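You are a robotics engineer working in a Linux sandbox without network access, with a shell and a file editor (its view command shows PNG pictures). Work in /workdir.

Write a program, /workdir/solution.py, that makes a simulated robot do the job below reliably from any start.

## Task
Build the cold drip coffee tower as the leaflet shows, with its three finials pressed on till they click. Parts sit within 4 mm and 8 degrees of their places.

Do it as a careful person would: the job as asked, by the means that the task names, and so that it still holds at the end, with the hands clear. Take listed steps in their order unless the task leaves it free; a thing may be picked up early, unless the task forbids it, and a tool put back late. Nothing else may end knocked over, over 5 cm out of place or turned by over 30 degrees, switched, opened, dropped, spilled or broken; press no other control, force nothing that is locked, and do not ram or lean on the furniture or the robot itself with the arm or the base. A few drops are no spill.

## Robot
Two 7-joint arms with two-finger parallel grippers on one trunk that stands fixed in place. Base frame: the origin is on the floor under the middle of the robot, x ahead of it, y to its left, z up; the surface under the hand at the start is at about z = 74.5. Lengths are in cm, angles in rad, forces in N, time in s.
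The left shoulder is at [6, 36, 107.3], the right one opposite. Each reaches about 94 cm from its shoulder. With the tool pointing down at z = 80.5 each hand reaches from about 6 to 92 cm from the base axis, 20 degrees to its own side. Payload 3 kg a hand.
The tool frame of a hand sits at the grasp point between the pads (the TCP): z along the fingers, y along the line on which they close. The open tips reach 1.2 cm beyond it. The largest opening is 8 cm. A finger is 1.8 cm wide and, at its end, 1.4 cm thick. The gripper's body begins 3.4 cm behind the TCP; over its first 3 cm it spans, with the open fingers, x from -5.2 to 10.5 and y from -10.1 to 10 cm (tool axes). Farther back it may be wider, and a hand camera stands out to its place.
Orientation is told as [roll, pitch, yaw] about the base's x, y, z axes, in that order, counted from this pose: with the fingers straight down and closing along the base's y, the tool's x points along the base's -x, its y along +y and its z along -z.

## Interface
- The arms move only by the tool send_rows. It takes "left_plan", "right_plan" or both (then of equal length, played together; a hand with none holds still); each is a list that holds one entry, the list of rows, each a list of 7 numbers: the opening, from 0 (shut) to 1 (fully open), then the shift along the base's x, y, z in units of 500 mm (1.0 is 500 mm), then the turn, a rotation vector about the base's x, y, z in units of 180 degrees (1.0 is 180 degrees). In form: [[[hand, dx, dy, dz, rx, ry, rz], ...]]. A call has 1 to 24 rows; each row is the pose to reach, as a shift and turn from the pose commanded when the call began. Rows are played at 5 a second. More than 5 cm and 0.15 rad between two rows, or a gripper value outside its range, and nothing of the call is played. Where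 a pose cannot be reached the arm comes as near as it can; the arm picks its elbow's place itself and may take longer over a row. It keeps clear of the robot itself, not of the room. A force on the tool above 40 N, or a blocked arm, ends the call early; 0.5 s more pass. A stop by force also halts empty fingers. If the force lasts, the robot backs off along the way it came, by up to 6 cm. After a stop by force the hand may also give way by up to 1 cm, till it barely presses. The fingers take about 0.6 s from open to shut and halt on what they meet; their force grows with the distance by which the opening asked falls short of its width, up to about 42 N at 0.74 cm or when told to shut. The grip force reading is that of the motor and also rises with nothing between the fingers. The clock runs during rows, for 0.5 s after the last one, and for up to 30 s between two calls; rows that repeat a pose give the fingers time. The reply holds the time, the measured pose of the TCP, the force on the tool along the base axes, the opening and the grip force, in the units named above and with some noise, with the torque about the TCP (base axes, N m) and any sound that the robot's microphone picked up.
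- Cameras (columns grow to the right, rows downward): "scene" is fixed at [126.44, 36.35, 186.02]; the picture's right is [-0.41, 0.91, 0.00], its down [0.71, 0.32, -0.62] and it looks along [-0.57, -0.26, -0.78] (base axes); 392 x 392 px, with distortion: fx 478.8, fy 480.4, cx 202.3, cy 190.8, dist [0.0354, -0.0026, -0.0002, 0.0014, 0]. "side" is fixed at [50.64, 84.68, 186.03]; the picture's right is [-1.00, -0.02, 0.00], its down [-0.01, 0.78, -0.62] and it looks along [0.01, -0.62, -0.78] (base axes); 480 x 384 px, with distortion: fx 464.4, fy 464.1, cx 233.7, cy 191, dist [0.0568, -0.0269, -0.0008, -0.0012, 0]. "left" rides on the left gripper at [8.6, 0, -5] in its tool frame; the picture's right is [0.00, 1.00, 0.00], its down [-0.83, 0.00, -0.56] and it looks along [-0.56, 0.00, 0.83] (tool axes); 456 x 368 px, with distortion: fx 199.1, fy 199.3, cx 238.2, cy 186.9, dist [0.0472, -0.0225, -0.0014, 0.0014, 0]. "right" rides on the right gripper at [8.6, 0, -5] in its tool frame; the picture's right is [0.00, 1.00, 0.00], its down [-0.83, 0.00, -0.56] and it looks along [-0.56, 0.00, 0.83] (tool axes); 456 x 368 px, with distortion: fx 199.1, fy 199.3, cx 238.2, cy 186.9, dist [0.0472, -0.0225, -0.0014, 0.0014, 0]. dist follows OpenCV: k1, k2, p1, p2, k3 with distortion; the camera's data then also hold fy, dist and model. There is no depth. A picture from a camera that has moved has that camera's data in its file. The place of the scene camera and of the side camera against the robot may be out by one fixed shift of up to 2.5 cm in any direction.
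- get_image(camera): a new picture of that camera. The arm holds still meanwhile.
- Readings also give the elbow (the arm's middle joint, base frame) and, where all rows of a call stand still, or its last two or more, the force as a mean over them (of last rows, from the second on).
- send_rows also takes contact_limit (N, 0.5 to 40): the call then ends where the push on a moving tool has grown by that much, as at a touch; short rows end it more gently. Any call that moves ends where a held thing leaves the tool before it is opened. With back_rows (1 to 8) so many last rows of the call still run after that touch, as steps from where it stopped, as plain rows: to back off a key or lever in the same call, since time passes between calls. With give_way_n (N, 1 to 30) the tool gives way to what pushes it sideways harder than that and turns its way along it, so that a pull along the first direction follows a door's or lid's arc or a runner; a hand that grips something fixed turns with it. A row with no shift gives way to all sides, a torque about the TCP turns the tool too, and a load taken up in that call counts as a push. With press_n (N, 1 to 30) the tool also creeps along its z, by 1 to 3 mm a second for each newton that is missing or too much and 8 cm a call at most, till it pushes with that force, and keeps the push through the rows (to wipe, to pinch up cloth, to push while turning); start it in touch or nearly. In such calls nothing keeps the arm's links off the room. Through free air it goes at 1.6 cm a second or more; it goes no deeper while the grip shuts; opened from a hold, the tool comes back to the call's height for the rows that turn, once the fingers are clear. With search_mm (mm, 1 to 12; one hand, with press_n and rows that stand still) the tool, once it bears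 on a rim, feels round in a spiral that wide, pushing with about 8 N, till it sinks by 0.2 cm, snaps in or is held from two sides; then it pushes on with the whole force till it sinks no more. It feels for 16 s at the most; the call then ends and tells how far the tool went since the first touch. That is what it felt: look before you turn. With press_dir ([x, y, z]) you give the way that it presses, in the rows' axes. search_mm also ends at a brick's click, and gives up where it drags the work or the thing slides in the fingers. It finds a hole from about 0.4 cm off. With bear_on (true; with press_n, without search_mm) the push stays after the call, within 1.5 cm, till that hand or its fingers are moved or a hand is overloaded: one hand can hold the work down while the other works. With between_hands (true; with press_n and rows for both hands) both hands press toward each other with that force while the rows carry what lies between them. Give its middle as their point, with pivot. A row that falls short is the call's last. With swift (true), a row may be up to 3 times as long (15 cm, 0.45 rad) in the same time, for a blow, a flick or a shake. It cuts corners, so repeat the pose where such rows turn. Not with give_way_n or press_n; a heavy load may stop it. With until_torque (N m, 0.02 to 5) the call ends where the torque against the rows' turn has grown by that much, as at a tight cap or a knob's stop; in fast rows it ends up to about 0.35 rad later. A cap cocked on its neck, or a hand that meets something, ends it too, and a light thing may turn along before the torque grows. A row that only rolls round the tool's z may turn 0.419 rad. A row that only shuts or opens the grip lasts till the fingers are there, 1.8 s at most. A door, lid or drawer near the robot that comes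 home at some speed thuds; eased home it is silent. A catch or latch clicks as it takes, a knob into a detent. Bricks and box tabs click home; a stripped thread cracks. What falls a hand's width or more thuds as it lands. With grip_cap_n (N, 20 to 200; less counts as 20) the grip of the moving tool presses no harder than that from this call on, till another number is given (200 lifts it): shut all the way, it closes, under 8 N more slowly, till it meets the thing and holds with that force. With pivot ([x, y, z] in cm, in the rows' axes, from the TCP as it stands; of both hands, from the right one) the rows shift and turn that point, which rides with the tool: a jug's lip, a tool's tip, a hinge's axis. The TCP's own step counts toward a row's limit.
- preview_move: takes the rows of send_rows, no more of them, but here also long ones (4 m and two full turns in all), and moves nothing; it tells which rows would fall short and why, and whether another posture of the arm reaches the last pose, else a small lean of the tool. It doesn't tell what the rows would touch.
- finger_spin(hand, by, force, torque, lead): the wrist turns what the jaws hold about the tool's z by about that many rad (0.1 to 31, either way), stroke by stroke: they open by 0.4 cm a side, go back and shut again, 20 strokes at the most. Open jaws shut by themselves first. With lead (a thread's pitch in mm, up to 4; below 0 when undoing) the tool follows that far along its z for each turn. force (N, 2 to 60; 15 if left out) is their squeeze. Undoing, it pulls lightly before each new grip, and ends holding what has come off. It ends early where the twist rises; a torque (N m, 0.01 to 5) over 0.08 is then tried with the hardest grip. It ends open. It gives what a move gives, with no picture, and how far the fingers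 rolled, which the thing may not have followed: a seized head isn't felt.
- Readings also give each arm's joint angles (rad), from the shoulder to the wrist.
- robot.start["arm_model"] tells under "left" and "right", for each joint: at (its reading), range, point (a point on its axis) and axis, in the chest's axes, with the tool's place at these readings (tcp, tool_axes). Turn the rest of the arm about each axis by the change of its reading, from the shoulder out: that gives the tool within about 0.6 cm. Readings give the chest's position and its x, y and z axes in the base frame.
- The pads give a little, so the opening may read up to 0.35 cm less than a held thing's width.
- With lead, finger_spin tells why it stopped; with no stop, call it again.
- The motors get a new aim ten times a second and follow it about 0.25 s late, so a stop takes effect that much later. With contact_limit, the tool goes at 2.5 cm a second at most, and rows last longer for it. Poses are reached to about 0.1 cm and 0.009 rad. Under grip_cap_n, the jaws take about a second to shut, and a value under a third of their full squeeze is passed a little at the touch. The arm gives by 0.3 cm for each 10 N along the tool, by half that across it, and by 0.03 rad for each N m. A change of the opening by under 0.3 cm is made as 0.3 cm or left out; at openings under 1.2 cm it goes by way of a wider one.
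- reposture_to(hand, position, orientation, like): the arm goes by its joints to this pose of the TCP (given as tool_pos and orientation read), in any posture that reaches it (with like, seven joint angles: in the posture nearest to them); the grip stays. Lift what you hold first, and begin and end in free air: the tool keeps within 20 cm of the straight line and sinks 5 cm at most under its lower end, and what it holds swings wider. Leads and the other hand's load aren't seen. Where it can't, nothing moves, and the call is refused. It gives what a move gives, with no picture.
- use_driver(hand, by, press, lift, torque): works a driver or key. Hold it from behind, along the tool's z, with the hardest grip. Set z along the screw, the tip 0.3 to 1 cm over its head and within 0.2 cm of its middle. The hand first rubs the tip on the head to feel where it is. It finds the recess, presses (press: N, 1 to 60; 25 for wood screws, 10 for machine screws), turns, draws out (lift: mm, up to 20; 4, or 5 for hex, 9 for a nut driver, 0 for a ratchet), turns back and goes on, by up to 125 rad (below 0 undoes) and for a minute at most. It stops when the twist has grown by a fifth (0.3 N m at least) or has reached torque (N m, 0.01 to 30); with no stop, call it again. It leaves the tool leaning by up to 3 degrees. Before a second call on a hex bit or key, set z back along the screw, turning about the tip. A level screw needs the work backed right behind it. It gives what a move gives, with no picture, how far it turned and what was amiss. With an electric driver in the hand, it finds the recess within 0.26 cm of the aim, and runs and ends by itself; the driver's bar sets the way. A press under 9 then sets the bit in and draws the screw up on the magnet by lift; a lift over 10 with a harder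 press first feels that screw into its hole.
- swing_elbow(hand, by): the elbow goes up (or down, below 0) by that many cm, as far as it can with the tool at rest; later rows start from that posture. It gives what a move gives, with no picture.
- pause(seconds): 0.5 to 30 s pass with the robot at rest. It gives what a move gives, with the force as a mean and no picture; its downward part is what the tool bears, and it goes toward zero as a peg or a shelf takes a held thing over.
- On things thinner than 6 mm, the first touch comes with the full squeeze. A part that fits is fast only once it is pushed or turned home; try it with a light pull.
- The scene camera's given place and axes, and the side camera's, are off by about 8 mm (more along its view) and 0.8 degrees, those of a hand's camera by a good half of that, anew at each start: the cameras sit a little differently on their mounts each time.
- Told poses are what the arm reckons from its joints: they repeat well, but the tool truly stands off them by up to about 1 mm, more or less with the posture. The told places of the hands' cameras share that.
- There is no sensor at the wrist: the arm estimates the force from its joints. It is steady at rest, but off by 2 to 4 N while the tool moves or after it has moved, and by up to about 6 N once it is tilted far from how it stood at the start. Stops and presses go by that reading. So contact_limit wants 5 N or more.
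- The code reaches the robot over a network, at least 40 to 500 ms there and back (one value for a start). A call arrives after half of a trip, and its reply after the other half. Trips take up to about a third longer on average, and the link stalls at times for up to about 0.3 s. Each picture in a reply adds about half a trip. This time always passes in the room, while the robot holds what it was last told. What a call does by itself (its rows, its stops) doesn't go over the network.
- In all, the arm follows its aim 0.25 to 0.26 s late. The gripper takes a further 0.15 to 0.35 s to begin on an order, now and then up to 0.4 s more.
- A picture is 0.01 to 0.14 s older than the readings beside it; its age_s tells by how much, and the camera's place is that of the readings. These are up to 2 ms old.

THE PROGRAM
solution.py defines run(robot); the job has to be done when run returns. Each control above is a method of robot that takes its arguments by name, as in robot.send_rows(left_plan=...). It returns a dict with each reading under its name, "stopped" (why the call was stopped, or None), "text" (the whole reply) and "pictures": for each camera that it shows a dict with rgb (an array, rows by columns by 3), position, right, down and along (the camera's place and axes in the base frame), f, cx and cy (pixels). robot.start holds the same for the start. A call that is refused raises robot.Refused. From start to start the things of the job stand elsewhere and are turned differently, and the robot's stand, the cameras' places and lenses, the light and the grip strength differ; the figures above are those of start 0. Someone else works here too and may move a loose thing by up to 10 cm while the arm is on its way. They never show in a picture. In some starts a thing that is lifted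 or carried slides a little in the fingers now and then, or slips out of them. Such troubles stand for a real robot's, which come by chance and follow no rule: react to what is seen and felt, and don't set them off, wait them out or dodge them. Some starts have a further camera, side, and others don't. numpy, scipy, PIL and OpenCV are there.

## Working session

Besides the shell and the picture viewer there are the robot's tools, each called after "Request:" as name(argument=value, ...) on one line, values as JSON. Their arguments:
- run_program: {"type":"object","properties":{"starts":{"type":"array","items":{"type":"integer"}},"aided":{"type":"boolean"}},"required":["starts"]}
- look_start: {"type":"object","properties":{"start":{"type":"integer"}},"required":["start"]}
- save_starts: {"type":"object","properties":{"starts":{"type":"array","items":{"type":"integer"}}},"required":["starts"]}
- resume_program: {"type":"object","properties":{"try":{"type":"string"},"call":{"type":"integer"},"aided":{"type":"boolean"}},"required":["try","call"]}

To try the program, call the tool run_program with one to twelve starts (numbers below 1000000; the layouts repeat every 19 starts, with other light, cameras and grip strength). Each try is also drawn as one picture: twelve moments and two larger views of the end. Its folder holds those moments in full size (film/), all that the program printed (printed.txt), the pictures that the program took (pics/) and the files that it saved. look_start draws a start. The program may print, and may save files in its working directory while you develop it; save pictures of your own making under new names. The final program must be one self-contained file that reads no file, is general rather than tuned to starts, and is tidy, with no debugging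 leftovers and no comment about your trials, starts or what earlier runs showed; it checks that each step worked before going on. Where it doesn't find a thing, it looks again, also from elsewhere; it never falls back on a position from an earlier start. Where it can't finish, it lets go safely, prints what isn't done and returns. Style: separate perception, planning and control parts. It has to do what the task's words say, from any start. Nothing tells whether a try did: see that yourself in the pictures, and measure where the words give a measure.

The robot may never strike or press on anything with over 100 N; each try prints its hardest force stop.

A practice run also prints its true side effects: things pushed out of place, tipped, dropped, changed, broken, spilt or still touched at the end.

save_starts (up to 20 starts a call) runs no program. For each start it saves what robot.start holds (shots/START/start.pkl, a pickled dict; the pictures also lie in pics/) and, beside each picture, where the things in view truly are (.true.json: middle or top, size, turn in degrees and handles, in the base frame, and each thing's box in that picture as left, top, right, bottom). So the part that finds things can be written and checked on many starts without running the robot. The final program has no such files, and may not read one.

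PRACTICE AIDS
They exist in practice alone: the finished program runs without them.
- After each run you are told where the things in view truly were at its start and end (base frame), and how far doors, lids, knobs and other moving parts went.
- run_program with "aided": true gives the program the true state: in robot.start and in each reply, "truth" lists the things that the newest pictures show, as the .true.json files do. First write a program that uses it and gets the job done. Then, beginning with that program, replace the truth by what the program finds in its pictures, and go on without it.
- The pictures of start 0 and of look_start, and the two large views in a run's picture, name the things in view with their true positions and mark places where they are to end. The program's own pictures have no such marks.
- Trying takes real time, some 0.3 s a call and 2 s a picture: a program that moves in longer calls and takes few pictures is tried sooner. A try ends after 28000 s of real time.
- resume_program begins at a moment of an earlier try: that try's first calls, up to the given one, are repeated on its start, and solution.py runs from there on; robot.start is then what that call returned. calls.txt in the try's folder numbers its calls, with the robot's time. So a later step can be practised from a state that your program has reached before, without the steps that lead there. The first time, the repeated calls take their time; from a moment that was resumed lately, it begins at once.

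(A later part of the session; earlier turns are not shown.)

```bash
cd /workdir && cat src/c_cam.py src/d_fit.py src/e_col.py
```

```text
# ======================================================================================
# Perception
# ======================================================================================

# ---- Cameras -------------------------------------------------------------------------

CAMERA_IN_TOOL = make_pose([8.6, 0, -5], np.array([[0, 1, 0], [-0.8272, 0, -0.562], [-0.562, 0, 0.8272]]).T)
PAD_SPOTS = np.array([[0.2, -4.41, 0.11], [0.2, 4.41, 0.11]])  # middles of the open black pads
FINGER_BLOCKS = [((1.35, -0.7), ((-0.15, 1.55), (-0.15, 1.85))), ((-0.7, -5.0), ((-0.1, 1.85), (-0.3, 3.6)))]


def sample(image, pixels, interpolation=cv2.INTER_LINEAR):
    """The image's values at an array of pixels of any shape."""
    flat = pixels.reshape(-1, 2).astype(np.float32)
    padded = np.concatenate([flat, np.zeros((-len(flat) % 512 + 512, 2), np.float32)])
    values = cv2.remap(image, padded.reshape(-1, 512, 2), None, interpolation, borderMode=cv2.BORDER_REPLICATE)
    return values.reshape(len(padded), -1)[:len(flat)].reshape(pixels.shape[:-1] + image.shape[2:])


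class View:
    """A picture from a hand camera, with the poses of the camera and the tool."""

    def __init__(self, picture, mount=np.eye(4), gap=8.0, load=None):
        self.rgb = picture["rgb"]
        self.size = np.array(self.rgb.shape[1::-1])
        self.focal = np.array([picture["f"], picture.get("fy", picture["f"])], float)
        self.centre = np.array([picture["cx"], picture["cy"]], float)
        self.dist = np.array(picture.get("dist", np.zeros(5)), float)
        left, _, right = np.linalg.svd(np.array([picture["right"], picture["down"], picture["along"]], float).T)
        self.told = make_pose(picture["position"], left @ right)
        self.tool = self.told @ inverse(CAMERA_IN_TOOL)
        self.gap, self.load = gap, load  # the hand's opening, and the part in it with its pose in the tool
        self.edges = self.colours = self.clear = None
        self.set_mount(mount)

    def set_mount(self, mount):
        self.pose = self.told @ mount
        self.eye, self.clear = self.pose[:3, 3], None

    def project(self, points):
        local = (points - self.eye.astype(points.dtype)) @ self.pose[:3, :3].astype(points.dtype)
        depth = np.maximum(local[..., 2], 1e-3)
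        x, y = np.clip(local[..., 0] / depth, -9, 9), np.clip(local[..., 1] / depth, -9, 9)
        k1, k2, p1, p2, k3 = self.dist.tolist()
        r2 = np.minimum(x * x + y * y, 2.6)
        gain = 1 + r2 * (k1 + r2 * (k2 + r2 * k3))
        u = x * gain + 2 * p1 * x * y + p2 * (r2 + 2 * x * x)
        v = y * gain + p1 * (r2 + 2 * y * y) + 2 * p2 * x * y
        return (np.stack([u, v], -1) * self.focal + self.centre).astype(points.dtype)

    def rays(self, pixels):
        matrix = np.array([[self.focal[0], 0, self.centre[0]], [0, self.focal[1], self.centre[1]], [0, 0, 1]])
        flat = cv2.undistortPoints(np.asarray(pixels, float).reshape(-1, 1, 2), matrix, self.dist)[:, 0]
        return unit(np.c_[flat, np.ones(len(flat))] @ self.pose[:3, :3].T)

    def shows(self, pixels):
        """Which pixels lie within the picture and beside the hand."""
        if self.clear is None:
            clear = np.zeros(self.rgb.shape[:2], np.uint8)
            clear[4:-4, 4:-4] = 1
            for side, (depths, widths) in itertools.product((-1, 1), FINGER_BLOCKS):
                corners = [(x, side * (self.gap / 2 + y), z) for x in (-1.05, 1.05) for z, ys in zip(depths, widths) for y in ys]
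                hull = cv2.convexHull(self.project(to_world(self.tool, np.array(corners))).round().astype(np.int32))
                cv2.fillConvexPoly(clear, hull, 0)
            clear[-20:] = 0
            self.clear = clear
        return sample(self.clear, pixels, cv2.INTER_NEAREST) > 0


def find_pads(views):
    """Where the two black finger pads lie in the pictures of an open hand."""
    top = int(views[0].project(to_world(views[0].tool, PAD_SPOTS))[0, 1]) - 66
    brightness = np.median([view.rgb[top:top + 115] for view in views], 0).max(2)
    spots = []
    for guess in views[0].project(to_world(views[0].tool, PAD_SPOTS)):
        first = int(guess[0]) - 70
        window = brightness[:, first:first + 140]
        dark, light = np.percentile(window, [3, 50])
        share = np.clip(((dark + light) / 2 - window) / (0.3 * (light - dark)) + 0.5, 0, 1)
        labels, _ = ndimage.label(share > 0.5)
        largest = labels == 1 + np.argmax(np.bincount(labels.ravel())[1:])
        row, column = ndimage.center_of_mass(share * ndimage.binary_dilation(largest))
        spots.append([first + column, top + row])
    return np.array(spots)


def table_texture(view, grid, blur):
    """The table's pattern as this view shows it on a grid, and how far to trust each cell."""
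    pixels = view.project(grid)
    grey = sample(np.log(view.rgb.mean(2, dtype=np.float32) + 12), pixels, cv2.INTER_CUBIC)
    band = cv2.GaussianBlur(grey, (0, 0), blur) - cv2.GaussianBlur(grey, (0, 0), 2.5 * blur)
    band /= np.sqrt(cv2.blur(band * band, (int(12 * blur) | 1,) * 2) + 1e-4)
    steep = -unit(grid - view.eye)[..., 2] > 0.55
    return band, (view.shows(pixels) & steep).astype(np.float32)


def table_equations(views, middle, height, step, blur):
    """Normal equations for the mount (6) and the table's height that make the views agree."""
    span = np.arange(-40, 40, step)
    grid = lattice(middle[0] + span, middle[1] + span, [height])[:, :, 0].astype(np.float32)
    bands, seen = map(np.array, zip(*[table_texture(view, grid, blur) for view in views]))
    window = (int(12 * blur) | 1,) * 2
    trust = seen.copy()
    for _ in range(2):
        total = (bands * trust).sum(0)
        for i, band in enumerate(bands):
            others = total - band * trust[i]
            match = cv2.blur(band * others, window) / np.sqrt(cv2.blur(others * others, window) + 0.05)
            trust[i] = seen[i] * np.clip((match - 0.45) / 0.35, 0.001, 1)
    weight = trust.sum(0) + 1e-6
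    mosaic = (bands * trust).sum(0) / weight
    slope = np.stack(np.gradient(mosaic, step), -1)
    cells = (weight > 1.5) & (np.linalg.norm(slope, axis=-1) > 0.4 / (blur * step))
    slope, trust = slope[cells], trust[:, cells]
    error = bands[:, cells] - mosaic[cells]
    trust = trust / (1 + (error / 0.7) ** 2)
    rows = []
    for view in views:
        ray = grid[cells] - view.eye
        pull = np.c_[slope, -(slope * ray[:, :2]).sum(1) / ray[:, 2]]
        rows.append(np.c_[-pull @ view.pose[:3, :3], -np.cross(ray, pull) @ view.pose[:3, :3], pull[:, 2]])
    rows = np.array(rows)
    rows -= (rows * trust[..., None]).sum(0) / (trust.sum(0) + 1e-6)[:, None]
    rows, error, trust = rows.reshape(-1, 7), error.ravel(), trust.ravel() * 0.05 / blur ** 2
    return (rows * trust[:, None]).T @ rows, (rows * trust[:, None]).T @ error


def pad_equations(view, pads):
    """Normal equations for the mount that put the finger pads where the pictures show them."""
    spots = to_world(view.tool, PAD_SPOTS)
    now = view.project(spots)
    rows = np.zeros((4, 7))
    for k, nudge in enumerate(np.eye(6) * 1e-4):
        moved = view.pose @ inverse(make_pose(nudge[:3], turn(nudge[3:]))) @ inverse(view.pose)
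        rows[:, k] = (view.project(to_world(moved, spots)) - now).ravel() / 1e-4
    return 4 * rows.T @ rows, 4 * rows.T @ (now - pads).ravel()


def calibrate(views, table_z):
    """How a hand camera truly sits on its mount, and the table's height; corrects the views."""
    pads, mount = find_pads(views), np.eye(4)
    middle = np.mean([view.eye for view in views], 0)
    damping = np.diag([1, 1, 1, 3e3, 3e3, 3e3, 1.0])
    for step, blur in [(None, None)] + [(0.4, 1.6)] * 3 + [(0.3, 1.2)] * 3 + [(0.2, 1.0)] * 3:
        matrix, vector = pad_equations(views[0], pads)
        if step:
            more = table_equations(views, middle, table_z, step, blur)
            matrix, vector = matrix + more[0], vector + more[1]
        change = -np.linalg.solve(matrix + damping * (1 if step else [1, 1, 1, 1e4, 1e4, 1e4, 1]), vector)
        mount, table_z = mount @ make_pose(change[:3], turn(change[3:6])), table_z + change[6]
        for view in views:
            view.set_mount(mount)
    return mount, table_z


# ---- Fitting a part to the edges in pictures -----------------------------------------

COARSE_TO_FINE, FINE = (3.0, 2.0, 1.2, 0.8, 0.6), (1.2, 0.8, 0.6)  # how far off an edge may be, in pixels
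SIGHT_STEPS = np.r_[0.15, 0.3, 0.5, 0.75, np.arange(1.0, 8, 0.5), np.arange(8.0, 30, 0.8)].astype(np.float32)


def hidden(points, eye, things):
    """Which of the points lie behind one of the things, seen from the eye."""
    lengths = np.linalg.norm(eye - points, axis=1)
    towards = (eye - points) / lengths[:, None]
    covered = np.zeros(len(points), bool)
    for thing in things:
        along = np.clip(((thing.centre - points) * towards).sum(1), 0, lengths)
        near = ~covered & (np.linalg.norm(points + along[:, None] * towards - thing.centre, axis=1) < thing.reach)
        if near.any():
            steps = SIGHT_STEPS[(SIGHT_STEPS > along[near].min() - thing.reach) & (SIGHT_STEPS < along[near].max() + thing.reach)]
            steps = np.minimum(steps, lengths[near, None] - 2)
            probes = (points[near, None] + steps[..., None] * towards[near, None]).astype(np.float32)
            covered[near] = (thing.distance(probes) < -0.06).any(1)
    return covered


def load_of(view):
    return [Part(view.load.kind, view.tool @ view.load.pose)] if view.load else []


def circle(radius, centre, spacing):
    count = int(np.clip(2 * np.pi * radius / spacing, 10, 64))
    out = heading(np.arange(count) * 2 * np.pi / count)
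    return centre + radius * out, np.cross(UP, out), out


def contour(kind, eye, spacing):
    """Where the part has edges when seen from the eye, in its own frame: points and tangents."""
    points, tangents = [], []
    for solid in kind.solids:
        rel = eye - solid.offset
        off_axis, bearing = max(np.hypot(*rel[:2]), 1e-6), np.arctan2(rel[1], rel[0])
        for k, (radius, height) in enumerate(solid.corners):
            normal, before = solid.normals[k], solid.normals[k - 1]
            bend = before[0] * normal[1] - before[1] * normal[0]
            if radius > 0 and (bend > 0.1 or solid.colours[k] != solid.colours[k - 1]):
                at, along, out = circle(radius, solid.offset + height * UP, spacing)
                facing = [((n[0] * out + n[1] * UP) * (eye - at)).sum(1) > 0 for n in (normal, before)]
                crisp = bend > 0.65 or solid.colours[k] != solid.colours[k - 1]
                shows = facing[0] | facing[1] if crisp else facing[0] ^ facing[1]
                points.append(at[shows]), tangents.append(along[shows])
            length = np.linalg.norm(solid.sides[k])
            if solid.real[k] and normal[0] > 0.3 and length > 0.3:
                count = max(1, round(length / spacing))
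                radii, heights = (solid.corners[k] + np.outer(np.arange(count) + 0.5, solid.sides[k]) / count).T
                cosine = (radii - normal[1] * (rel[2] - heights) / normal[0]) / off_axis
                exists = np.abs(cosine) < 0.95
                for sign in (-1, 1):
                    out = heading(bearing + sign * np.arccos(cosine[exists]))
                    points.append(solid.offset + radii[exists, None] * out + heights[exists, None] * UP)
                    tangents.append((solid.sides[k, 0] * out + solid.sides[k, 1] * UP) / length)
    for radius, height, x, y in kind.rings:
        at, along, _ = circle(radius, np.array([x, y, height]), spacing / 2)
        points.append(at), tangents.append(along)
    return np.concatenate(points), np.concatenate(tangents)


def visible_contour(parts, carrier, view, things):
    """The stretches of the parts' contours that this view shows: points and tangents in the carrier's frame."""
    points, tangents, placed = [], [], [Part(part.kind, carrier @ part.pose) for part in parts]
    for part, there in zip(parts, placed):
        spacing = max(0.2, 4.5 * np.linalg.norm(view.eye - there.centre) / view.focal[0])
        at, along = contour(part.kind, to_local(there.pose, view.eye), spacing)
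        points.append(to_world(part.pose, at))
        tangents.append(along @ part.pose[:3, :3].T)
    points, tangents = np.concatenate(points), np.concatenate(tangents)
    world = to_world(carrier, points)
    shows = view.shows(view.project(world))
    shows[shows] = ~hidden(world[shows], view.eye, placed + things)
    return points[shows], tangents[shows]


def edge_image(view):
    """The picture in channels in which a step's size tells how plain an edge is."""
    if view.edges is None:
        red, green, blue = np.moveaxis(np.sqrt(view.rgb.astype(np.float32) + 8), -1, 0)
        view.edges = np.dstack([(red + green + blue) / 3, 1.5 * (red - green), green - blue])
    return view.edges


def find_edges(view, points, tangents, span):
    """Searches across the contour. Gives its normals in the picture and the three best edges for each point."""
    pixels = view.project(points)
    along = unit(view.project(points + 0.01 * tangents) - pixels)
    across = along[:, ::-1] * [1, -1]
    offsets = np.arange(-span - 1.25, span + 1.3, 0.5)
    strips = pixels[:, None, None] + offsets[:, None, None] * across[:, None, None] + np.array([[-1.0], [0], [1]]) * along[:, None, None]
    values = sample(edge_image(view), strips, cv2.INTER_CUBIC).mean(2)
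    step = np.linalg.norm(values[:, 3:] - values[:, :-3], axis=-1)
    before, middle, after = step[:, :-2], step[:, 1:-1], step[:, 2:]
    peaks = np.where((middle > before) & (middle >= after), middle, 0)
    where = offsets[1:-4] + 0.75 + 0.25 * (before - after) / np.minimum(before - 2 * middle + after, -1e-6)
    best = np.argsort(-peaks, axis=1)[:, :3]
    strength = np.take_along_axis(peaks, best, 1) ** 2
    return across, np.take_along_axis(where, best, 1) * (strength > 0), strength / (strength + 0.6 ** 2)


def pixel_slopes(view, points, across):
    """How far a point's image moves along the normal for each cm that it moves along x, y, z."""
    moved = view.project(points[:, None] + 0.01 * np.eye(3)) - view.project(points)[:, None]
    return (moved * across[:, None]).sum(-1) / 0.01


def fit_parts(parts, views, things, stiffness, blurs=COARSE_TO_FINE, carriers=None):
    """Moves parts as one rigid body till their contours lie on the edges in the views.

    The stiffness ties them to where they are: 6 x 6, for a shift of the first one's middle and
    a turn about that. With carriers, one pose for each view, their poses are relative to these.
    Gives the motion and the share of the contours that lies on edges.
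    """
    screens = [things + ([] if carriers else load_of(view)) for view in views]
    carriers, pivot, motion = carriers or [np.eye(4)] * len(views), parts[0].centre, np.eye(4)
    for stage, blur in enumerate(blurs):
        if stage in (0, 2):
            contours = [visible_contour(parts, c @ motion, view, s) for view, c, s in zip(views, carriers, screens)]
        centre, found = to_world(motion, pivot[None])[0], []
        for view, carrier, (points, tangents) in zip(views, carriers, contours):
            if len(points):
                placed = carrier @ motion
                world = to_world(placed, points)
                across, offsets, strengths = find_edges(view, world, tangents @ placed[:3, :3].T, np.ceil(2.5 * blur))
                slopes = pixel_slopes(view, world, across) @ carrier[:3, :3]
                found.append((np.c_[slopes, np.cross(to_world(motion, points) - centre, slopes)], offsets, strengths))
        if not found:
            return np.eye(4), 0.0
        rows, offsets, strengths = map(np.concatenate, zip(*found))
        drift, change = np.r_[centre - pivot, rotvec(motion[:3, :3])], np.zeros(6)
        for _ in range(4):
            likeness = strengths * np.exp(-0.5 * ((offsets - (rows @ change)[:, None]) / blur) ** 2)
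            weights = likeness / (likeness.sum(1, keepdims=True) + 0.15) / max(blur, 0.8) ** 2
            change = np.linalg.solve((rows.T * weights.sum(1)) @ rows + stiffness,
                                     rows.T @ (weights * offsets).sum(1) - stiffness @ drift)
        axes = turn(change[3:]) @ motion[:3, :3]
        motion = make_pose(centre + change[:3] - axes @ pivot, axes)
    return motion, float(likeness.max(1).mean())


def spring(shifts, turns, lever=(0, 0, 0)):
    """A stiffness from how far a pose may be off along and about the three axes, at a lever from the middle."""
    carry = np.eye(6)
    carry[:3, 3:] = np.cross(lever, np.eye(3))
    return carry.T @ np.diag(1 / np.r_[np.broadcast_to(shifts, 3), np.broadcast_to(turns, 3)] ** 2) @ carry


# ---- Colours -------------------------------------------------------------------------

# Each material is a few bell curves over brightness, red against green and green against
# blue (all logarithmic): material, weight, three means, three spreads, three correlations.
TONES = np.array([
    (TABLE, 0.10, 4.46, 0.368, 0.355, 0.212, 0.071, 0.075, -0.69, -0.61, 0.91),
    (TABLE, 0.31, 4.67, 0.363, 0.392, 0.134, 0.042, 0.064, -0.57, -0.27, 0.75),
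    (TABLE, 0.68, 4.80, 0.329, 0.344, 0.099, 0.040, 0.049, -0.49, -0.28, 0.80),
    (TABLE, 2.91, 5.00, 0.291, 0.353, 0.096, 0.044, 0.057, -0.83, -0.53, 0.80),
    (MAT, 0.14, 4.87, 0.216, 0.342, 0.190, 0.055, 0.056, -0.75, -0.73, 0.76),
    (MAT, 1.86, 5.16, 0.149, 0.307, 0.093, 0.025, 0.031, -0.85, -0.81, 0.80),
    (BOARD, 0.16, 4.33, 0.501, 0.428, 0.163, 0.044, 0.060, -0.43, -0.16, 0.74),
    (BOARD, 0.35, 4.51, 0.438, 0.353, 0.131, 0.059, 0.065, -0.52, -0.41, 0.91),
    (BOARD, 0.49, 4.81, 0.308, 0.232, 0.159, 0.070, 0.053, -0.87, -0.76, 0.93),
    (DARK, 0.70, 3.32, 0.712, 0.661, 0.186, 0.072, 0.132, -0.70, 0.48, -0.30),
    (DARK, 0.30, 3.98, 0.507, 0.615, 0.360, 0.115, 0.264, -0.90, -0.60, 0.65),
    (LIGHT, 0.49, 4.28, 0.478, 0.722, 0.207, 0.039, 0.084, -0.80, -0.84, 0.80),
    (LIGHT, 0.21, 4.74, 0.365, 0.551, 0.235, 0.084, 0.110, -0.95, -0.91, 0.94),
    (BRASS, 0.15, 3.88, 0.573, 1.366, 0.182, 0.080, 0.146, -0.81, 0.01, -0.08),
    (BRASS, 0.15, 4.26, 0.436, 0.863, 0.320, 0.095, 0.261, -0.87, -0.58, 0.47),
    (BRASS, 0.27, 4.65, 0.316, 0.813, 0.268, 0.085, 0.224, -0.92, -0.67, 0.74),
    (BRASS, 0.13, 5.24, 0.111, 0.459, 0.171, 0.067, 0.236, -0.88, -0.81, 0.76),
    (GLASS, 0.08, 4.84, 0.154, 0.399, 0.259, 0.062, 0.126, -0.72, 0.60, -0.37),
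    (GLASS, 0.50, 4.89, 0.089, 0.239, 0.100, 0.032, 0.038, -0.23, 0.15, 0.66),
    (GLASS, 0.43, 5.04, 0.061, 0.181, 0.155, 0.025, 0.059, -0.70, -0.88, 0.78),
    (WHITE, 0.17, 5.24, 0.095, 0.184, 0.180, 0.041, 0.072, -0.88, -0.84, 0.91),
    (WHITE, 0.83, 5.46, 0.040, 0.101, 0.057, 0.024, 0.030, -0.24, -0.13, 0.33),
])
TONE_COVARIANCES = np.array([np.outer(t[5:8], t[5:8]) * [[1, t[8], t[9]], [t[8], 1, t[10]], [t[9], t[10], 1]] for t in TONES])
CAST_SPREAD = np.diag([0.12, 0.03, 0.04]) ** 2  # how exposure and white balance vary between pictures


def tone_shares(tones, slack):
    """How far each bell curve, widened by the slack, accounts for each pixel's tone."""
    covariances = TONE_COVARIANCES + slack
    precisions = np.linalg.inv(covariances)
    means = TONES[:, 2:5] - TONES[:, 2:5].mean(0)
    tones = (tones - TONES[:, 2:5].mean(0)).astype(np.float32)
    pulls = np.einsum("kij,kj->ki", precisions, means)
    levels = np.log(TONES[:, 1]) - 0.5 * np.linalg.slogdet(covariances)[1] - 0.5 * (pulls * means).sum(1)
    terms = np.c_[(tones[:, :, None] * tones[:, None]).reshape(-1, 9), tones]
    exponents = terms @ np.c_[-0.5 * precisions.reshape(-1, 9), pulls].T.astype(np.float32) + levels.astype(np.float32)
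    densities = np.exp(np.maximum(exponents, -30))
    return densities / (densities.sum(1, keepdims=True) + 0.3), precisions


def colour_image(view, table_z):
    """For each pixel, the likelihood (0 to 255) of each material."""
    if view.colours is None:
        red, green, blue = np.moveaxis(np.log(cv2.GaussianBlur(view.rgb.astype(np.float32), (0, 0), 0.6) + 10), -1, 0)
        tones = np.dstack([(red + green + blue) / 3, red - green, green - blue])
        pixels = lattice(np.arange(4, view.size[0], 6), np.arange(4, view.size[1], 6)).reshape(-1, 2)
        rays = view.rays(pixels)
        hits = view.eye + rays * (table_z - view.eye[2]) / np.minimum(rays[:, 2:], -0.01)
        chosen = view.shows(pixels) & (hits[:, 0] > 22) & (hits[:, 0] < 105) & (np.abs(hits[:, 1]) < 65)
        few, cast = tones[pixels[chosen, 1], pixels[chosen, 0]], np.zeros(3)
        trusted = np.isin(TONES[:, 0], (TABLE, MAT, BOARD))
        for slack in (1, 0.5, 0.25, 0.1, 0.05, 0, 0, 0):
            shares, precisions = tone_shares(few - cast, slack * CAST_SPREAD)
            shares = shares * np.where(trusted, 0.02, 0.002)
            cast = np.linalg.solve(np.einsum("k,kij->ij", shares.sum(0), precisions) + np.linalg.inv(CAST_SPREAD),
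                                   np.einsum("kij,kj->i", precisions, shares.T @ few - shares.sum(0)[:, None] * TONES[:, 2:5]))
        shares, _ = tone_shares(tones.reshape(-1, 3) - cast, 0.02 * CAST_SPREAD)
        materials = shares @ (255 * (TONES[:, :1] == np.arange(SHADE))).astype(np.float32)
        view.colours = materials.astype(np.uint8).reshape(*tones.shape[:2], SHADE)
    return view.colours


class Evidence:
    """The colours in some views, less those that the known things and the floor account for."""

    def __init__(self, views, bench, known=()):
        self.views, self.images = views, {}
        for view in views:
            colours = colour_image(view, bench.height)
            old = np.zeros(colours.shape, bool)
            for thing in [*known, *load_of(view)]:
                for points, materials in thing.patches():
                    old[..., materials] |= self.silhouette(view, points)[..., None]
            if known:
                table = np.concatenate([np.linspace(a, b, 12) for a, b in zip(bench.outline, np.roll(bench.outline, -1, 0))])
                old[~self.silhouette(view, np.c_[table, np.full(len(table), bench.height)], -2), BOARD:] = True
            self.images[view] = np.dstack([colours * ~old, 255 - (colours * old).sum(2, dtype=np.uint8)])

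    @staticmethod
    def silhouette(view, points, grow=2):
        """The pixels within the convex hull of some points."""
        local = to_local(view.pose, points)
        local[:, 2] = np.maximum(local[:, 2], 0.05)
        hull = cv2.convexHull((local[:, :2] / local[:, 2:]).astype(np.float32))[:, 0]
        _, hull = cv2.intersectConvexConvex(hull, np.float32([[-1.4, -1.2], [1.4, -1.2], [1.4, 1.2], [-1.4, 1.2]])) if len(hull) > 2 else (0, None)
        mask = np.zeros(view.rgb.shape[:2], np.uint8)
        if hull is not None:
            rim = np.concatenate([np.linspace(a, b, 6) for a, b in zip(hull[:, 0], np.roll(hull[:, 0], -1, 0))])
            pixels = view.project(to_world(view.pose, np.c_[rim, np.ones(len(rim))])).round().astype(np.int32)
            cv2.fillPoly(mask, [pixels], 1)
            cv2.polylines(mask, [pixels], True, int(grow > 0), 2 * abs(grow))
        return mask > 0

    def at(self, points):
        """The likelihood (0 to 1) of each material at points in space, as a mean over the views."""
        points = points.astype(np.float32)
        total = np.zeros(points.shape[:-1] + (SHADE + 1,), np.float32)
        for view, image in self.images.items():
            pixels = view.project(points)
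            shows = view.shows(pixels)
            nearness = np.minimum(30 / np.linalg.norm(points[shows] - view.eye.astype(np.float32), axis=-1), 1.3) ** 2
            total[shows] += sample(image, pixels[shows]) * nearness[:, None]
        return total[..., :SHADE] / (total[..., SHADE:] + 60)
```

```bash
cd /workdir && cat src/f_find.py src/g_track.py
```

```text
# ---- Finding the table, the mats, the leaflet and the parts ----------------------------

RANDOM = np.random.default_rng(0)


def evolve(score, population, spread, rounds=8, keep=16, children=16):
    """A random search for the parameters with the highest score."""
    for k in range(rounds + 1):
        values = score(population)
        order = np.argsort(-values)[:keep]
        best, value = population[order[0]], values[order[0]]
        offspring = np.repeat(population[order], children, 0)
        population = np.r_[population[order], offspring + RANDOM.normal(size=offspring.shape) * spread * 0.72 ** k]
    return best, float(value)


def flat_poses(parameters, height):
    """Poses on a level surface from x, y and yaw."""
    return make_pose(parameters[..., :3] * [1, 1, 0] + UP * height, turn(parameters[..., 2:3] * UP))


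def find_table(evidence, height):
    grid = lattice(np.arange(10.0, 125), np.arange(-95.0, 96), [height])[:, :, 0]
    colours = evidence.at(grid)
    wood = ndimage.binary_opening(colours[..., TABLE] + colours[..., MAT] + colours[..., BOARD] > 0.55, iterations=2)
    labels, _ = ndimage.label(ndimage.binary_dilation(wood, iterations=2))
    top = wood & (labels == 1 + np.argmax(np.bincount(labels.ravel())[1:]))
    return cv2.convexHull(grid[top][:, :2].astype(np.float32))[:, 0].astype(float)


def find_mats(evidence, bench):
    step, (low, high) = 0.3, (bench.outline.min(0), bench.outline.max(0))
    grid = lattice(np.arange(low[0], high[0], step), np.arange(low[1], high[1], step), [bench.height + MAT_HEIGHT])[:, :, 0]
    colours = evidence.at(grid)
    contrast = colours[..., MAT] - colours[..., TABLE]
    labels, count = ndimage.label(ndimage.binary_opening((contrast > 0.2) & (bench.inset(grid) > 0), iterations=2))
    side = np.c_[np.ones(30), np.linspace(-0.95, 0.95, 30)]
    rim = np.r_[side, -side, side[:, ::-1], -side[:, ::-1]]

    def score(boxes):
        def band(grow):
            local = np.pad(rim * boxes[:, None, 3:] + grow * np.trunc(rim), ((0, 0), (0, 0), (0, 1)))
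            return sample(contrast, (to_world(flat_poses(boxes, 0), local)[..., 1::-1] - low[::-1]) / step).mean(1)
        return band(-0.25) + band(-1.0) - band(0.25) - band(1.0)

    mats = []
    for label in np.flatnonzero(np.bincount(labels.ravel())[1:] * step ** 2 > 120) + 1:
        centre, size, angle = cv2.minAreaRect(grid[labels == label][:, :2].astype(np.float32))
        start = np.array([[*centre, np.radians(angle), size[0] / 2, size[1] / 2]])
        box, _ = evolve(score, start, [0.6, 0.6, 0.04, 0.6, 0.6], rounds=12)
        section = [(-box[3], -1), (box[3], -1), (box[3], MAT_HEIGHT), (-box[3], MAT_HEIGHT)]
        mats.append(Prism(flat_poses(box, bench.height), section, box[4]))
    return mats


def find_bare(evidence, bench):
    """Places with some flat and empty table or mat around them."""
    low, high = bench.outline.min(0), bench.outline.max(0)
    grid = lattice(np.arange(low[0], high[0]), np.arange(low[1], high[1]), [0.0])[:, :, 0]
    grid[..., 2] = bench.floor(grid)
    colours = evidence.at(grid)
    empty = ndimage.minimum_filter(ndimage.uniform_filter(colours[..., TABLE] + colours[..., MAT], 3), 5) > 0.55
    flat = ndimage.maximum_filter(grid[..., 2], 7) == ndimage.minimum_filter(grid[..., 2], 7)
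    return grid[::2, ::2][(empty & flat & (bench.inset(grid) > 7))[::2, ::2]]


def find_leaflet(evidence, bench):
    """The leaflet is a white board that leans back from a front edge on the table."""
    board = np.r_[lattice(np.arange(3.0, 24, 4), np.arange(-18.0, 19, 6)).reshape(-1, 2),
                  lattice([0.8], np.arange(-20.0, 21, 2))[0], lattice(np.arange(2.0, 20, 2), [-20.2, 20.2]).reshape(-1, 2)]
    board = np.c_[0.5 * board[:, 0], board[:, 1], 0.7 + 0.866 * board[:, 0]]
    beside = np.r_[lattice([-1.0], np.arange(-22.0, 23, 2), [0]).reshape(-1, 3),
                   lattice(np.arange(0.0, 8), [-22.0, 22.0], [0]).reshape(-1, 3)]

    def score(places):
        poses = flat_poses(places, bench.height)
        on, off = (evidence.at(to_world(poses, points)) for points in (board, beside))
        return (on[..., WHITE] - on[..., TABLE]).mean(1) + 0.6 * (off[..., TABLE] - off[..., WHITE]).mean(1)

    places = lattice(np.arange(45.0, 105, 3), np.arange(-48.0, 49, 6), np.arange(-0.8, 0.9, 0.2)).reshape(-1, 3)
    place, value = evolve(score, places, [1.5, 3, 0.08], keep=8, children=8)
    return [Prism(flat_poses(place, bench.height), LEAFLET_SECTION, LEAFLET_HALF_WIDTH + 0.5)] if value > 0.55 else []


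class ColourSpace:
    """The materials that the views show at each point of a block of space."""

    def __init__(self, evidence, bench, low, high, step):
        self.low, self.step = np.array(low, float), step
        self.grid = lattice(*[np.arange(a, b, step, dtype=np.float32) for a, b in zip(low, high)])
        self.values = np.stack([evidence.at(layer) for layer in np.moveaxis(self.grid, 2, 0)], 2)
        self.values[bench.inset(self.grid[:, :, 0]) < -1] = 0

    def erase(self, thing, margin):
        """Takes away what a known thing explains."""
        first = np.maximum((thing.centre - thing.reach - margin - self.low) // self.step, 0).astype(int)
        block = tuple(slice(a, a + int(2 * (thing.reach + margin) / self.step) + 2) for a in first)
        self.values[block][thing.distance(self.grid[block]) < margin] = 0

    def at(self, points, materials):
        cells = np.clip(((points - self.low) / self.step + 0.5).astype(int), 0, np.array(self.values.shape[:3]) - 1)
        return self.values[cells[..., 0], cells[..., 1], cells[..., 2], materials]

    def seeds(self, kind, count):
        """The places that look most like the middle of a part of this kind."""
        width = np.clip(kind.radius * 0.4, 0.4, 3.0) / self.step
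        likeness = self.values[..., kind.colour] - 0.5 * (self.values[..., TABLE] + self.values[..., MAT])
        likeness = ndimage.gaussian_filter(likeness, (width, width, min(width, 0.3 * kind.height / self.step)), mode="nearest")
        best, layer = likeness.max(2), likeness.argmax(2)
        peaks = np.argwhere((best == ndimage.maximum_filter(best, int(2 * max(kind.radius, 1.5) / self.step) | 1)) & (best > 0.08))
        peaks = peaks[np.argsort(-best[tuple(peaks.T)])[:count]]
        return [self.grid[i, j, layer[i, j]].astype(float) for i, j in peaks]


def pose_from(kind, centre, axis):
    axes = swing(UP, unit(axis))
    return make_pose(centre - axes @ kind.middle, axes)


def guesses(kind, seed, space, bench):
    """Poses near a seed in which the part stands, lies or leans and fills the space of its colours."""
    chosen = RANDOM.permutation(np.flatnonzero(kind.colours < SHADE))[:110]
    core = kind.skin[chosen] - min(0.3, kind.height / 4) * kind.normals[chosen]
    shell = (kind.skin + 1.3 * kind.normals)[RANDOM.permutation(len(kind.skin))[:90]]

    def poses(rows):
        axis = unit(rows[..., 3:])
        lift = bench.floor(rows[..., :3]) + kind.rest_height(axis) + rows[..., 2]
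        return pose_from(kind, rows[..., :3] * [1, 1, 0] + lift[..., None] * UP, axis)

    def score(rows):
        placed = poses(rows)
        within, around = to_world(placed, core), to_world(placed, shell)
        value = space.at(within, kind.colours[chosen]) - 0.3 * (space.at(within, TABLE) + space.at(within, MAT))
        above = around[..., 2] > bench.height + 0.3
        beside = (space.at(around, kind.colour) * above).sum(1) / (above.sum(1) + 1)
        return value.mean(1) - 0.6 * beside - 0.02 * np.abs(rows[:, 2]) - (rows[:, 2] < -1.1) - (rows[:, 2] > 3)

    found = []
    for lean, wobble in ((0, 0), (0.6, 0.12), (np.pi / 2, 0.12))[:1 if kind in (BASE, HOLDER) else 3]:
        count = 500 if lean else 150
        axes = np.sin(lean) * heading(RANDOM.uniform(0, 2 * np.pi, count)) + np.cos(lean) * UP
        places = seed[:2] + RANDOM.normal(size=(count, 2)) * 0.3 * kind.radius
        places += axes[:, :2] * RANDOM.uniform(-0.35, 0.35, (count, 1)) * kind.height
        population = np.c_[places, RANDOM.uniform(0, 1.2, count), axes]
        row, value = evolve(score, population, [0.5, 0.5, 0.4, wobble, wobble, wobble], rounds=6, keep=10, children=12)
        found.append((value, poses(row)))
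    top = max(value for value, _ in found)
    return [pose for value, pose in found if value > max(0.1, top - 0.15)]


def best_views(centre, views, count):
    """The nearest views that show a place."""
    shown = [view for view in views if view.shows(view.project(centre[None]))[0]]
    return sorted(shown, key=lambda view: np.linalg.norm(view.eye - centre))[:count]


def colour_match(part, views, evidence, things):
    """How far the part shows in its own colours, and its main colour ends at its outline."""
    kind, hits, spills = part.kind, np.zeros((SHADE, 2)), [np.zeros(5)]
    chosen = np.flatnonzero(kind.colours < SHADE)[::max(1, len(kind.skin) // 250)]
    colours = kind.colours[chosen]
    points, normals = to_world(part.pose, kind.skin[chosen]), kind.normals[chosen] @ part.pose[:3, :3].T
    for view in views:
        image, pixels = evidence.images[view], view.project(points)
        shows = view.shows(pixels) & ((unit(view.eye - points) * normals).sum(1) > 0.3)
        shows[shows] = ~hidden(points[shows], view.eye, [part, *things, *load_of(view)])
        values = sample(image, pixels[shows]) / 255
        matches = values[np.arange(len(values)), colours[shows]] + 0.3 * (1 - values[:, SHADE])
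        np.add.at(hits, colours[shows], np.c_[matches, np.ones(len(values))])
        hull = cv2.convexHull(view.project(to_world(part.pose, kind.skin + 0.5 * kind.normals)).astype(np.float32))[:, 0]
        rim = np.concatenate([np.linspace(a, b, 1 + int(np.linalg.norm(a - b)), False) for a, b in zip(hull, np.roll(hull, -1, 0))])
        rim += 1.5 * unit(rim - rim.mean(0))
        spills.append(sample(image, rim[view.shows(rim)])[:, kind.colour] / 255)
    weights = np.sqrt(hits[:, 1])
    match = (hits[:, 0] / (hits[:, 1] + 1e-6)) @ weights / (weights.sum() + 1e-6)
    return float(match * (1 - np.concatenate(spills).mean()) ** 2)


def with_best_spin(kind, pose, evidence):
    """Turns the base or a deck about its axis to where its three pins or holes show."""
    spins = pose @ spun(np.arange(0, 2 * np.pi / 3, 0.02))
    colours = evidence.at(to_world(spins, PIN_PLACES + UP * (kind.height - (0.6 if kind is BASE else 0))))
    return spins[np.argmin(ndimage.uniform_filter1d(colours[..., BOARD].sum(1), 5, mode="wrap"))]


def variants(kind, pose):
    """A guess, and the other poses that fill about the same space."""
    centre, axis = Part(kind, pose).centre, pose[:3, 2]
    if kind is FINIAL:
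        axes = [UP, -UP, *heading(np.arange(8) * np.pi / 4)]
    elif axis[2] < 0.6 and not kind.keyed:
        axes = [axis, -axis]
    else:
        return [pose]
    return [pose_from(kind, centre, other) for other in axes]


def rests(part, bench, things):
    """Whether the part bears on the table, a mat or another thing, and doesn't sink into them."""
    skin = to_world(part.pose, part.kind.skin)
    gap = min([(skin[:, 2] - bench.height).min()] + [thing.distance(skin).min() for thing in bench.mats + things])
    return -0.8 < gap < (1.6 if part.kind is DECK else 0.6)


def examine(kind, pose, evidence, bench, things):
    """Fits a guess to the views and scores it by edges and colours."""
    views = best_views(Part(kind, pose).centre, evidence.views, 5)
    if len(views) < 2:
        return Part(kind, pose)
    if kind.keyed:
        pose = with_best_spin(kind, pose, evidence)
    lean = 0.01 if kind in (BASE, HOLDER) else 0.15
    motion, edges = fit_parts([Part(kind, pose)], views, things, spring(0.6, [lean, lean, 0.15]))
    part = Part(kind, motion @ pose)
    part.score = float(np.sqrt(edges * colour_match(part, views, evidence, things))) * (1 if rests(part, bench, things) else 0.75)
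    return part


def clash(part, thing):
    """Whether the two cannot both be there."""
    def overlap(a, b):
        return (b.distance(to_world(a.pose, a.kind.skin)) < -0.25).mean() > 0.12

    if np.linalg.norm(part.centre - thing.centre) > part.reach + thing.reach:
        return False
    if not isinstance(thing, Part):
        return overlap(part, thing)
    twin = thing.kind is part.kind and np.linalg.norm(part.centre - thing.centre) < 1.2
    return twin or overlap(part, thing) or overlap(thing, part)


def best_set(candidates, wanted):
    """The candidates that fit together and have the highest score in all."""
    sets = [[]]
    for part in sorted(candidates, key=lambda part: -part.score):
        clashes = {other for other in set(itertools.chain(*sets)) if clash(part, other)}
        sets += [chosen + [part] for chosen in sets
                 if not clashes.intersection(chosen) and sum(other.kind is part.kind for other in chosen) < wanted[part.kind]]
        sets = sorted(sets, key=lambda chosen: -sum(other.score - LEAST_SCORE for other in chosen))[:200]
    return sets[0]


def find_parts(wanted, views, bench, known, low, high, height=15):
    """Looks between two corners of the table for parts, given as kinds with counts, beside the known things."""
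    found, space = [], None
    for group in SEARCH_ORDER:
        kinds, things, candidates = [kind for kind in group if wanted.get(kind)], known + found, []
        if not kinds:
            continue
        evidence = Evidence(views, bench, things)
        if space is None or (found and found[-1].kind in (BASE, DECK)):
            space = ColourSpace(evidence, bench, [*low, bench.height + 0.4], [*high, bench.height + height], 0.6)
        for thing in things:
            space.erase(thing, 0.4 if isinstance(thing, Part) else 1.5)
        for kind in kinds:
            for seed in space.seeds(kind, wanted[kind] + 3):
                poses = guesses(kind, seed, space, bench)
                poses = [other for pose in poses[:1 if kind is FINIAL else 3] for other in variants(kind, pose)]
                candidates += [examine(kind, pose, evidence, bench, things) for pose in poses]
        found += best_set([part for part in candidates if part.score > LEAST_SCORE
                           and not any(clash(part, other) for other in things)], wanted)
    return found


LEAST_SCORE, SURE_SCORE = 0.35, 0.55
SEARCH_ORDER = [(BASE, DECK), (SHORT_POST, LONG_POST, HOLDER), (CARAFE, GROUNDS_GLASS, FLASK), (STONE, LID), (FINIAL,)]
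CONTENTS = {BASE: 1, DECK: 2, SHORT_POST: 3, LONG_POST: 3, CARAFE: 1, GROUNDS_GLASS: 1, FLASK: 1, STONE: 1, LID: 1, FINIAL: 3}


def survey_bench(views, height):
    bench = Bench(height)
    evidence = Evidence(views, bench)
    bench.outline = find_table(evidence, height)
    bench.mats, bench.fixtures = find_mats(evidence, bench), find_leaflet(evidence, bench)
    bench.bare = find_bare(evidence, bench)
    found = find_parts({**CONTENTS, HOLDER: 2}, views, bench, bench.things(), bench.outline.min(0), bench.outline.max(0))
    bench.parts = [part for part in found if part.kind is not HOLDER]
    bench.fixtures += [part for part in found if part.kind is HOLDER]
    return bench


# ---- Following known parts -------------------------------------------------------------

LEAST_SHARE = 0.36  # of a contour that lies on edges where the part is truly there


def levelled(part, views, things):
    """A part that stands or lies nearly flat does so exactly; fits what is then left free."""
    kind, axis = part.kind, part.axis
    flat = max((UP, unit(axis * [1, 1, 0])), key=lambda other: other @ axis)
    if angle_between(flat, axis) > max(0.05, 0.3 / kind.reach):
        return part
    axes = swing(axis, flat) @ part.pose[:3, :3]
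    pose = make_pose(part.centre - axes @ kind.middle, axes)
    stiffness = spring(0.2, [1e-4, 1e-4, 0.05])
    return Part(kind, fit_parts([Part(kind, pose)], views, things, stiffness)[0] @ pose, part.score)


def find_again(part, views, bench):
    """The part as close views show it near where it was taken to be, or None."""
    kind, things = part.kind, bench.things(part)
    evidence = Evidence(views, bench, things)
    best = examine(kind, part.pose, evidence, bench, things)
    if kind is FINIAL or best.score < SURE_SCORE:
        candidates = [examine(kind, pose, evidence, bench, things) for pose in variants(kind, best.pose)]
        if max(other.score for other in candidates + [best]) < SURE_SCORE:
            reach = kind.reach + 11
            candidates += find_parts({kind: 1}, views, bench, things, part.centre[:2] - reach, part.centre[:2] + reach)
        best = max(candidates + [best], key=lambda other: other.score)
    return levelled(best, views, things) if best.score > LEAST_SCORE else None


def is_gone(part, views, bench):
    """Whether the views show bare table or mat where the part should be, and not its edges."""
    kind, bare = part.kind, []
    chosen = np.flatnonzero(kind.colours < SHADE)[::max(1, len(kind.skin) // 120)]
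    points, normals = to_world(part.pose, kind.skin[chosen]), kind.normals[chosen] @ part.pose[:3, :3].T
    for view in views:
        pixels = view.project(points)
        shows = view.shows(pixels) & ((unit(view.eye - points) * normals).sum(1) > 0.5)
        shows &= np.linalg.norm(view.eye - points, axis=1) < 45
        shows[shows] = ~hidden(points[shows], view.eye, bench.things() + load_of(view))
        bare.append(sample(colour_image(view, bench.height), pixels[shows])[:, [TABLE, MAT]].sum(1) / 255)
    bare = np.concatenate(bare)
    if len(bare) < len(chosen) / 3 or bare.mean() < 0.6:
        return False
    return fit_parts([part], views, bench.things(part), spring(0.1, 0.01))[1] < LEAST_SHARE


def squared_up(load):
    """Closing jaws bring a part's axis into the plane midway between them."""
    if load.kind is DECK:
        origin = load.pose[:3, 3] * [0.5, 1, 1]
        return Part(DECK, make_pose(origin, swing(load.axis, unit(load.axis * [1, 0, 1])) @ load.pose[:3, :3]))
    held_at = -load.pose[:3, 3] @ load.axis
    axes = swing(load.axis, unit(load.axis * [1, 0, 1])) @ load.pose[:3, :3]
    return Part(load.kind, make_pose((load.pose[:3, 3] + held_at * load.axis) * [1, 0, 1] - held_at * axes[:, 2], axes))


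def fit_load(load, views, things):
    """How a part sits in the hand: as before, unless the views plainly show that it has slid or swung."""
    def fitted(slide, stiffness, blurs):
        start = Part(load.kind, shifted(load.pose, slide * UP))
        motion, share = fit_parts([start], views, things, stiffness, blurs, [view.tool for view in views])
        return Part(load.kind, motion @ start.pose, share)

    if load.kind is DECK:
        return fitted(0, spring([0.15, 0.15, 0.1], [0.01, 0.02, 0.03], -load.centre), COARSE_TO_FINE)
    kept = fitted(0, spring([0.005, 0.005, 0.01], 0.001, -load.centre), FINE)
    slides = np.arange(-0.3, 3.1, 0.4) if kept.score < 0.6 else [0]
    free = spring([0.01, 0.01, 0.3], [0.002, 0.08, 0.002], -load.centre)
    moved = max((fitted(slide, free, COARSE_TO_FINE) for slide in slides), key=lambda part: part.score)
    return moved if moved.score > kept.score + 0.1 else kept


def fit_tower(tower, guides, views, bench):
    """Corrects the tower as a whole, then the parts that will guide the next one. Tells whether it is there."""
    parts = tower.parts()
    stiffness = spring([0.5, 0.5, 0.05], [1e-4, 1e-4, 0.03])
    motion, share = fit_parts(parts, views, bench.things(*parts), stiffness)
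    if share < LEAST_SHARE:
        return False
    for part in parts:
        part.pose = motion @ part.pose
    for guide in [seat.part for seat in guides if seat.part and seat is not tower.foot]:
        stiffness = spring([0.04, 0.04, 0.01], 1e-4)
        guide.pose = fit_parts([guide], views, bench.things(guide), stiffness, FINE)[0] @ guide.pose
    return True


def find_tower(tower, views, bench):
    """Looks for a tower that has been moved as a whole. Tells whether it was found."""
    parts, foot = tower.parts(), tower.foot.part.pose
    things = bench.things(*parts)
    evidence = Evidence(views, bench, things)
    disc = np.concatenate([part.skin(200) for part in parts if part.kind.keyed]) - foot[:3, 3]
    beside = 10.5 * heading(np.arange(40) * np.pi / 20)

    def score(places):
        on, off = (evidence.at(np.pad(places, ((0, 0), (0, 1)))[:, None] + foot[:3, 3] + points)
                   for points in (disc, beside))
        return on[..., [BOARD, DARK]].sum(-1).mean(1) - on[..., TABLE].mean(1) + 0.5 * off[..., TABLE].mean(1)

    place, _ = evolve(score, lattice(*[np.arange(-14.0, 15, 2)] * 2).reshape(-1, 2), 1.0, keep=6, children=8)
    fits = []
    for spin in spun(np.arange(-1.0, 1.1, 0.125)):
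        guess = shifted(foot, np.r_[place, 0]) @ spin @ inverse(foot)
        moved = [Part(part.kind, guess @ part.pose) for part in parts]
        motion, share = fit_parts(moved, views, things, spring([0.6, 0.6, 0.05], [1e-4, 1e-4, 0.08]))
        fits.append((share, motion @ guess))
    share, motion = max(fits, key=lambda fit: fit[0])
    for part in parts if share > LEAST_SHARE else []:
        part.pose = motion @ part.pose
    return share > LEAST_SHARE


def guide_points(tower, seat):
    """Points on what the next part has to meet, to aim the camera at."""
    ring = heading(np.arange(12) * np.pi / 6)
    bottom = tower.goal(seat)[:3, 3]
    if seat.kind is DECK:
        return np.concatenate([guide.part.pose[:3, 3] + guide.kind.height * UP + 0.3 * ring[::3] for guide in seat.supports])
    radius = min(seat.kind.radius, 3.0)
    return np.r_[bottom + seat.entry * UP + 0.5 * radius * ring[::2], bottom + seat.entry * UP + radius * ring]
```

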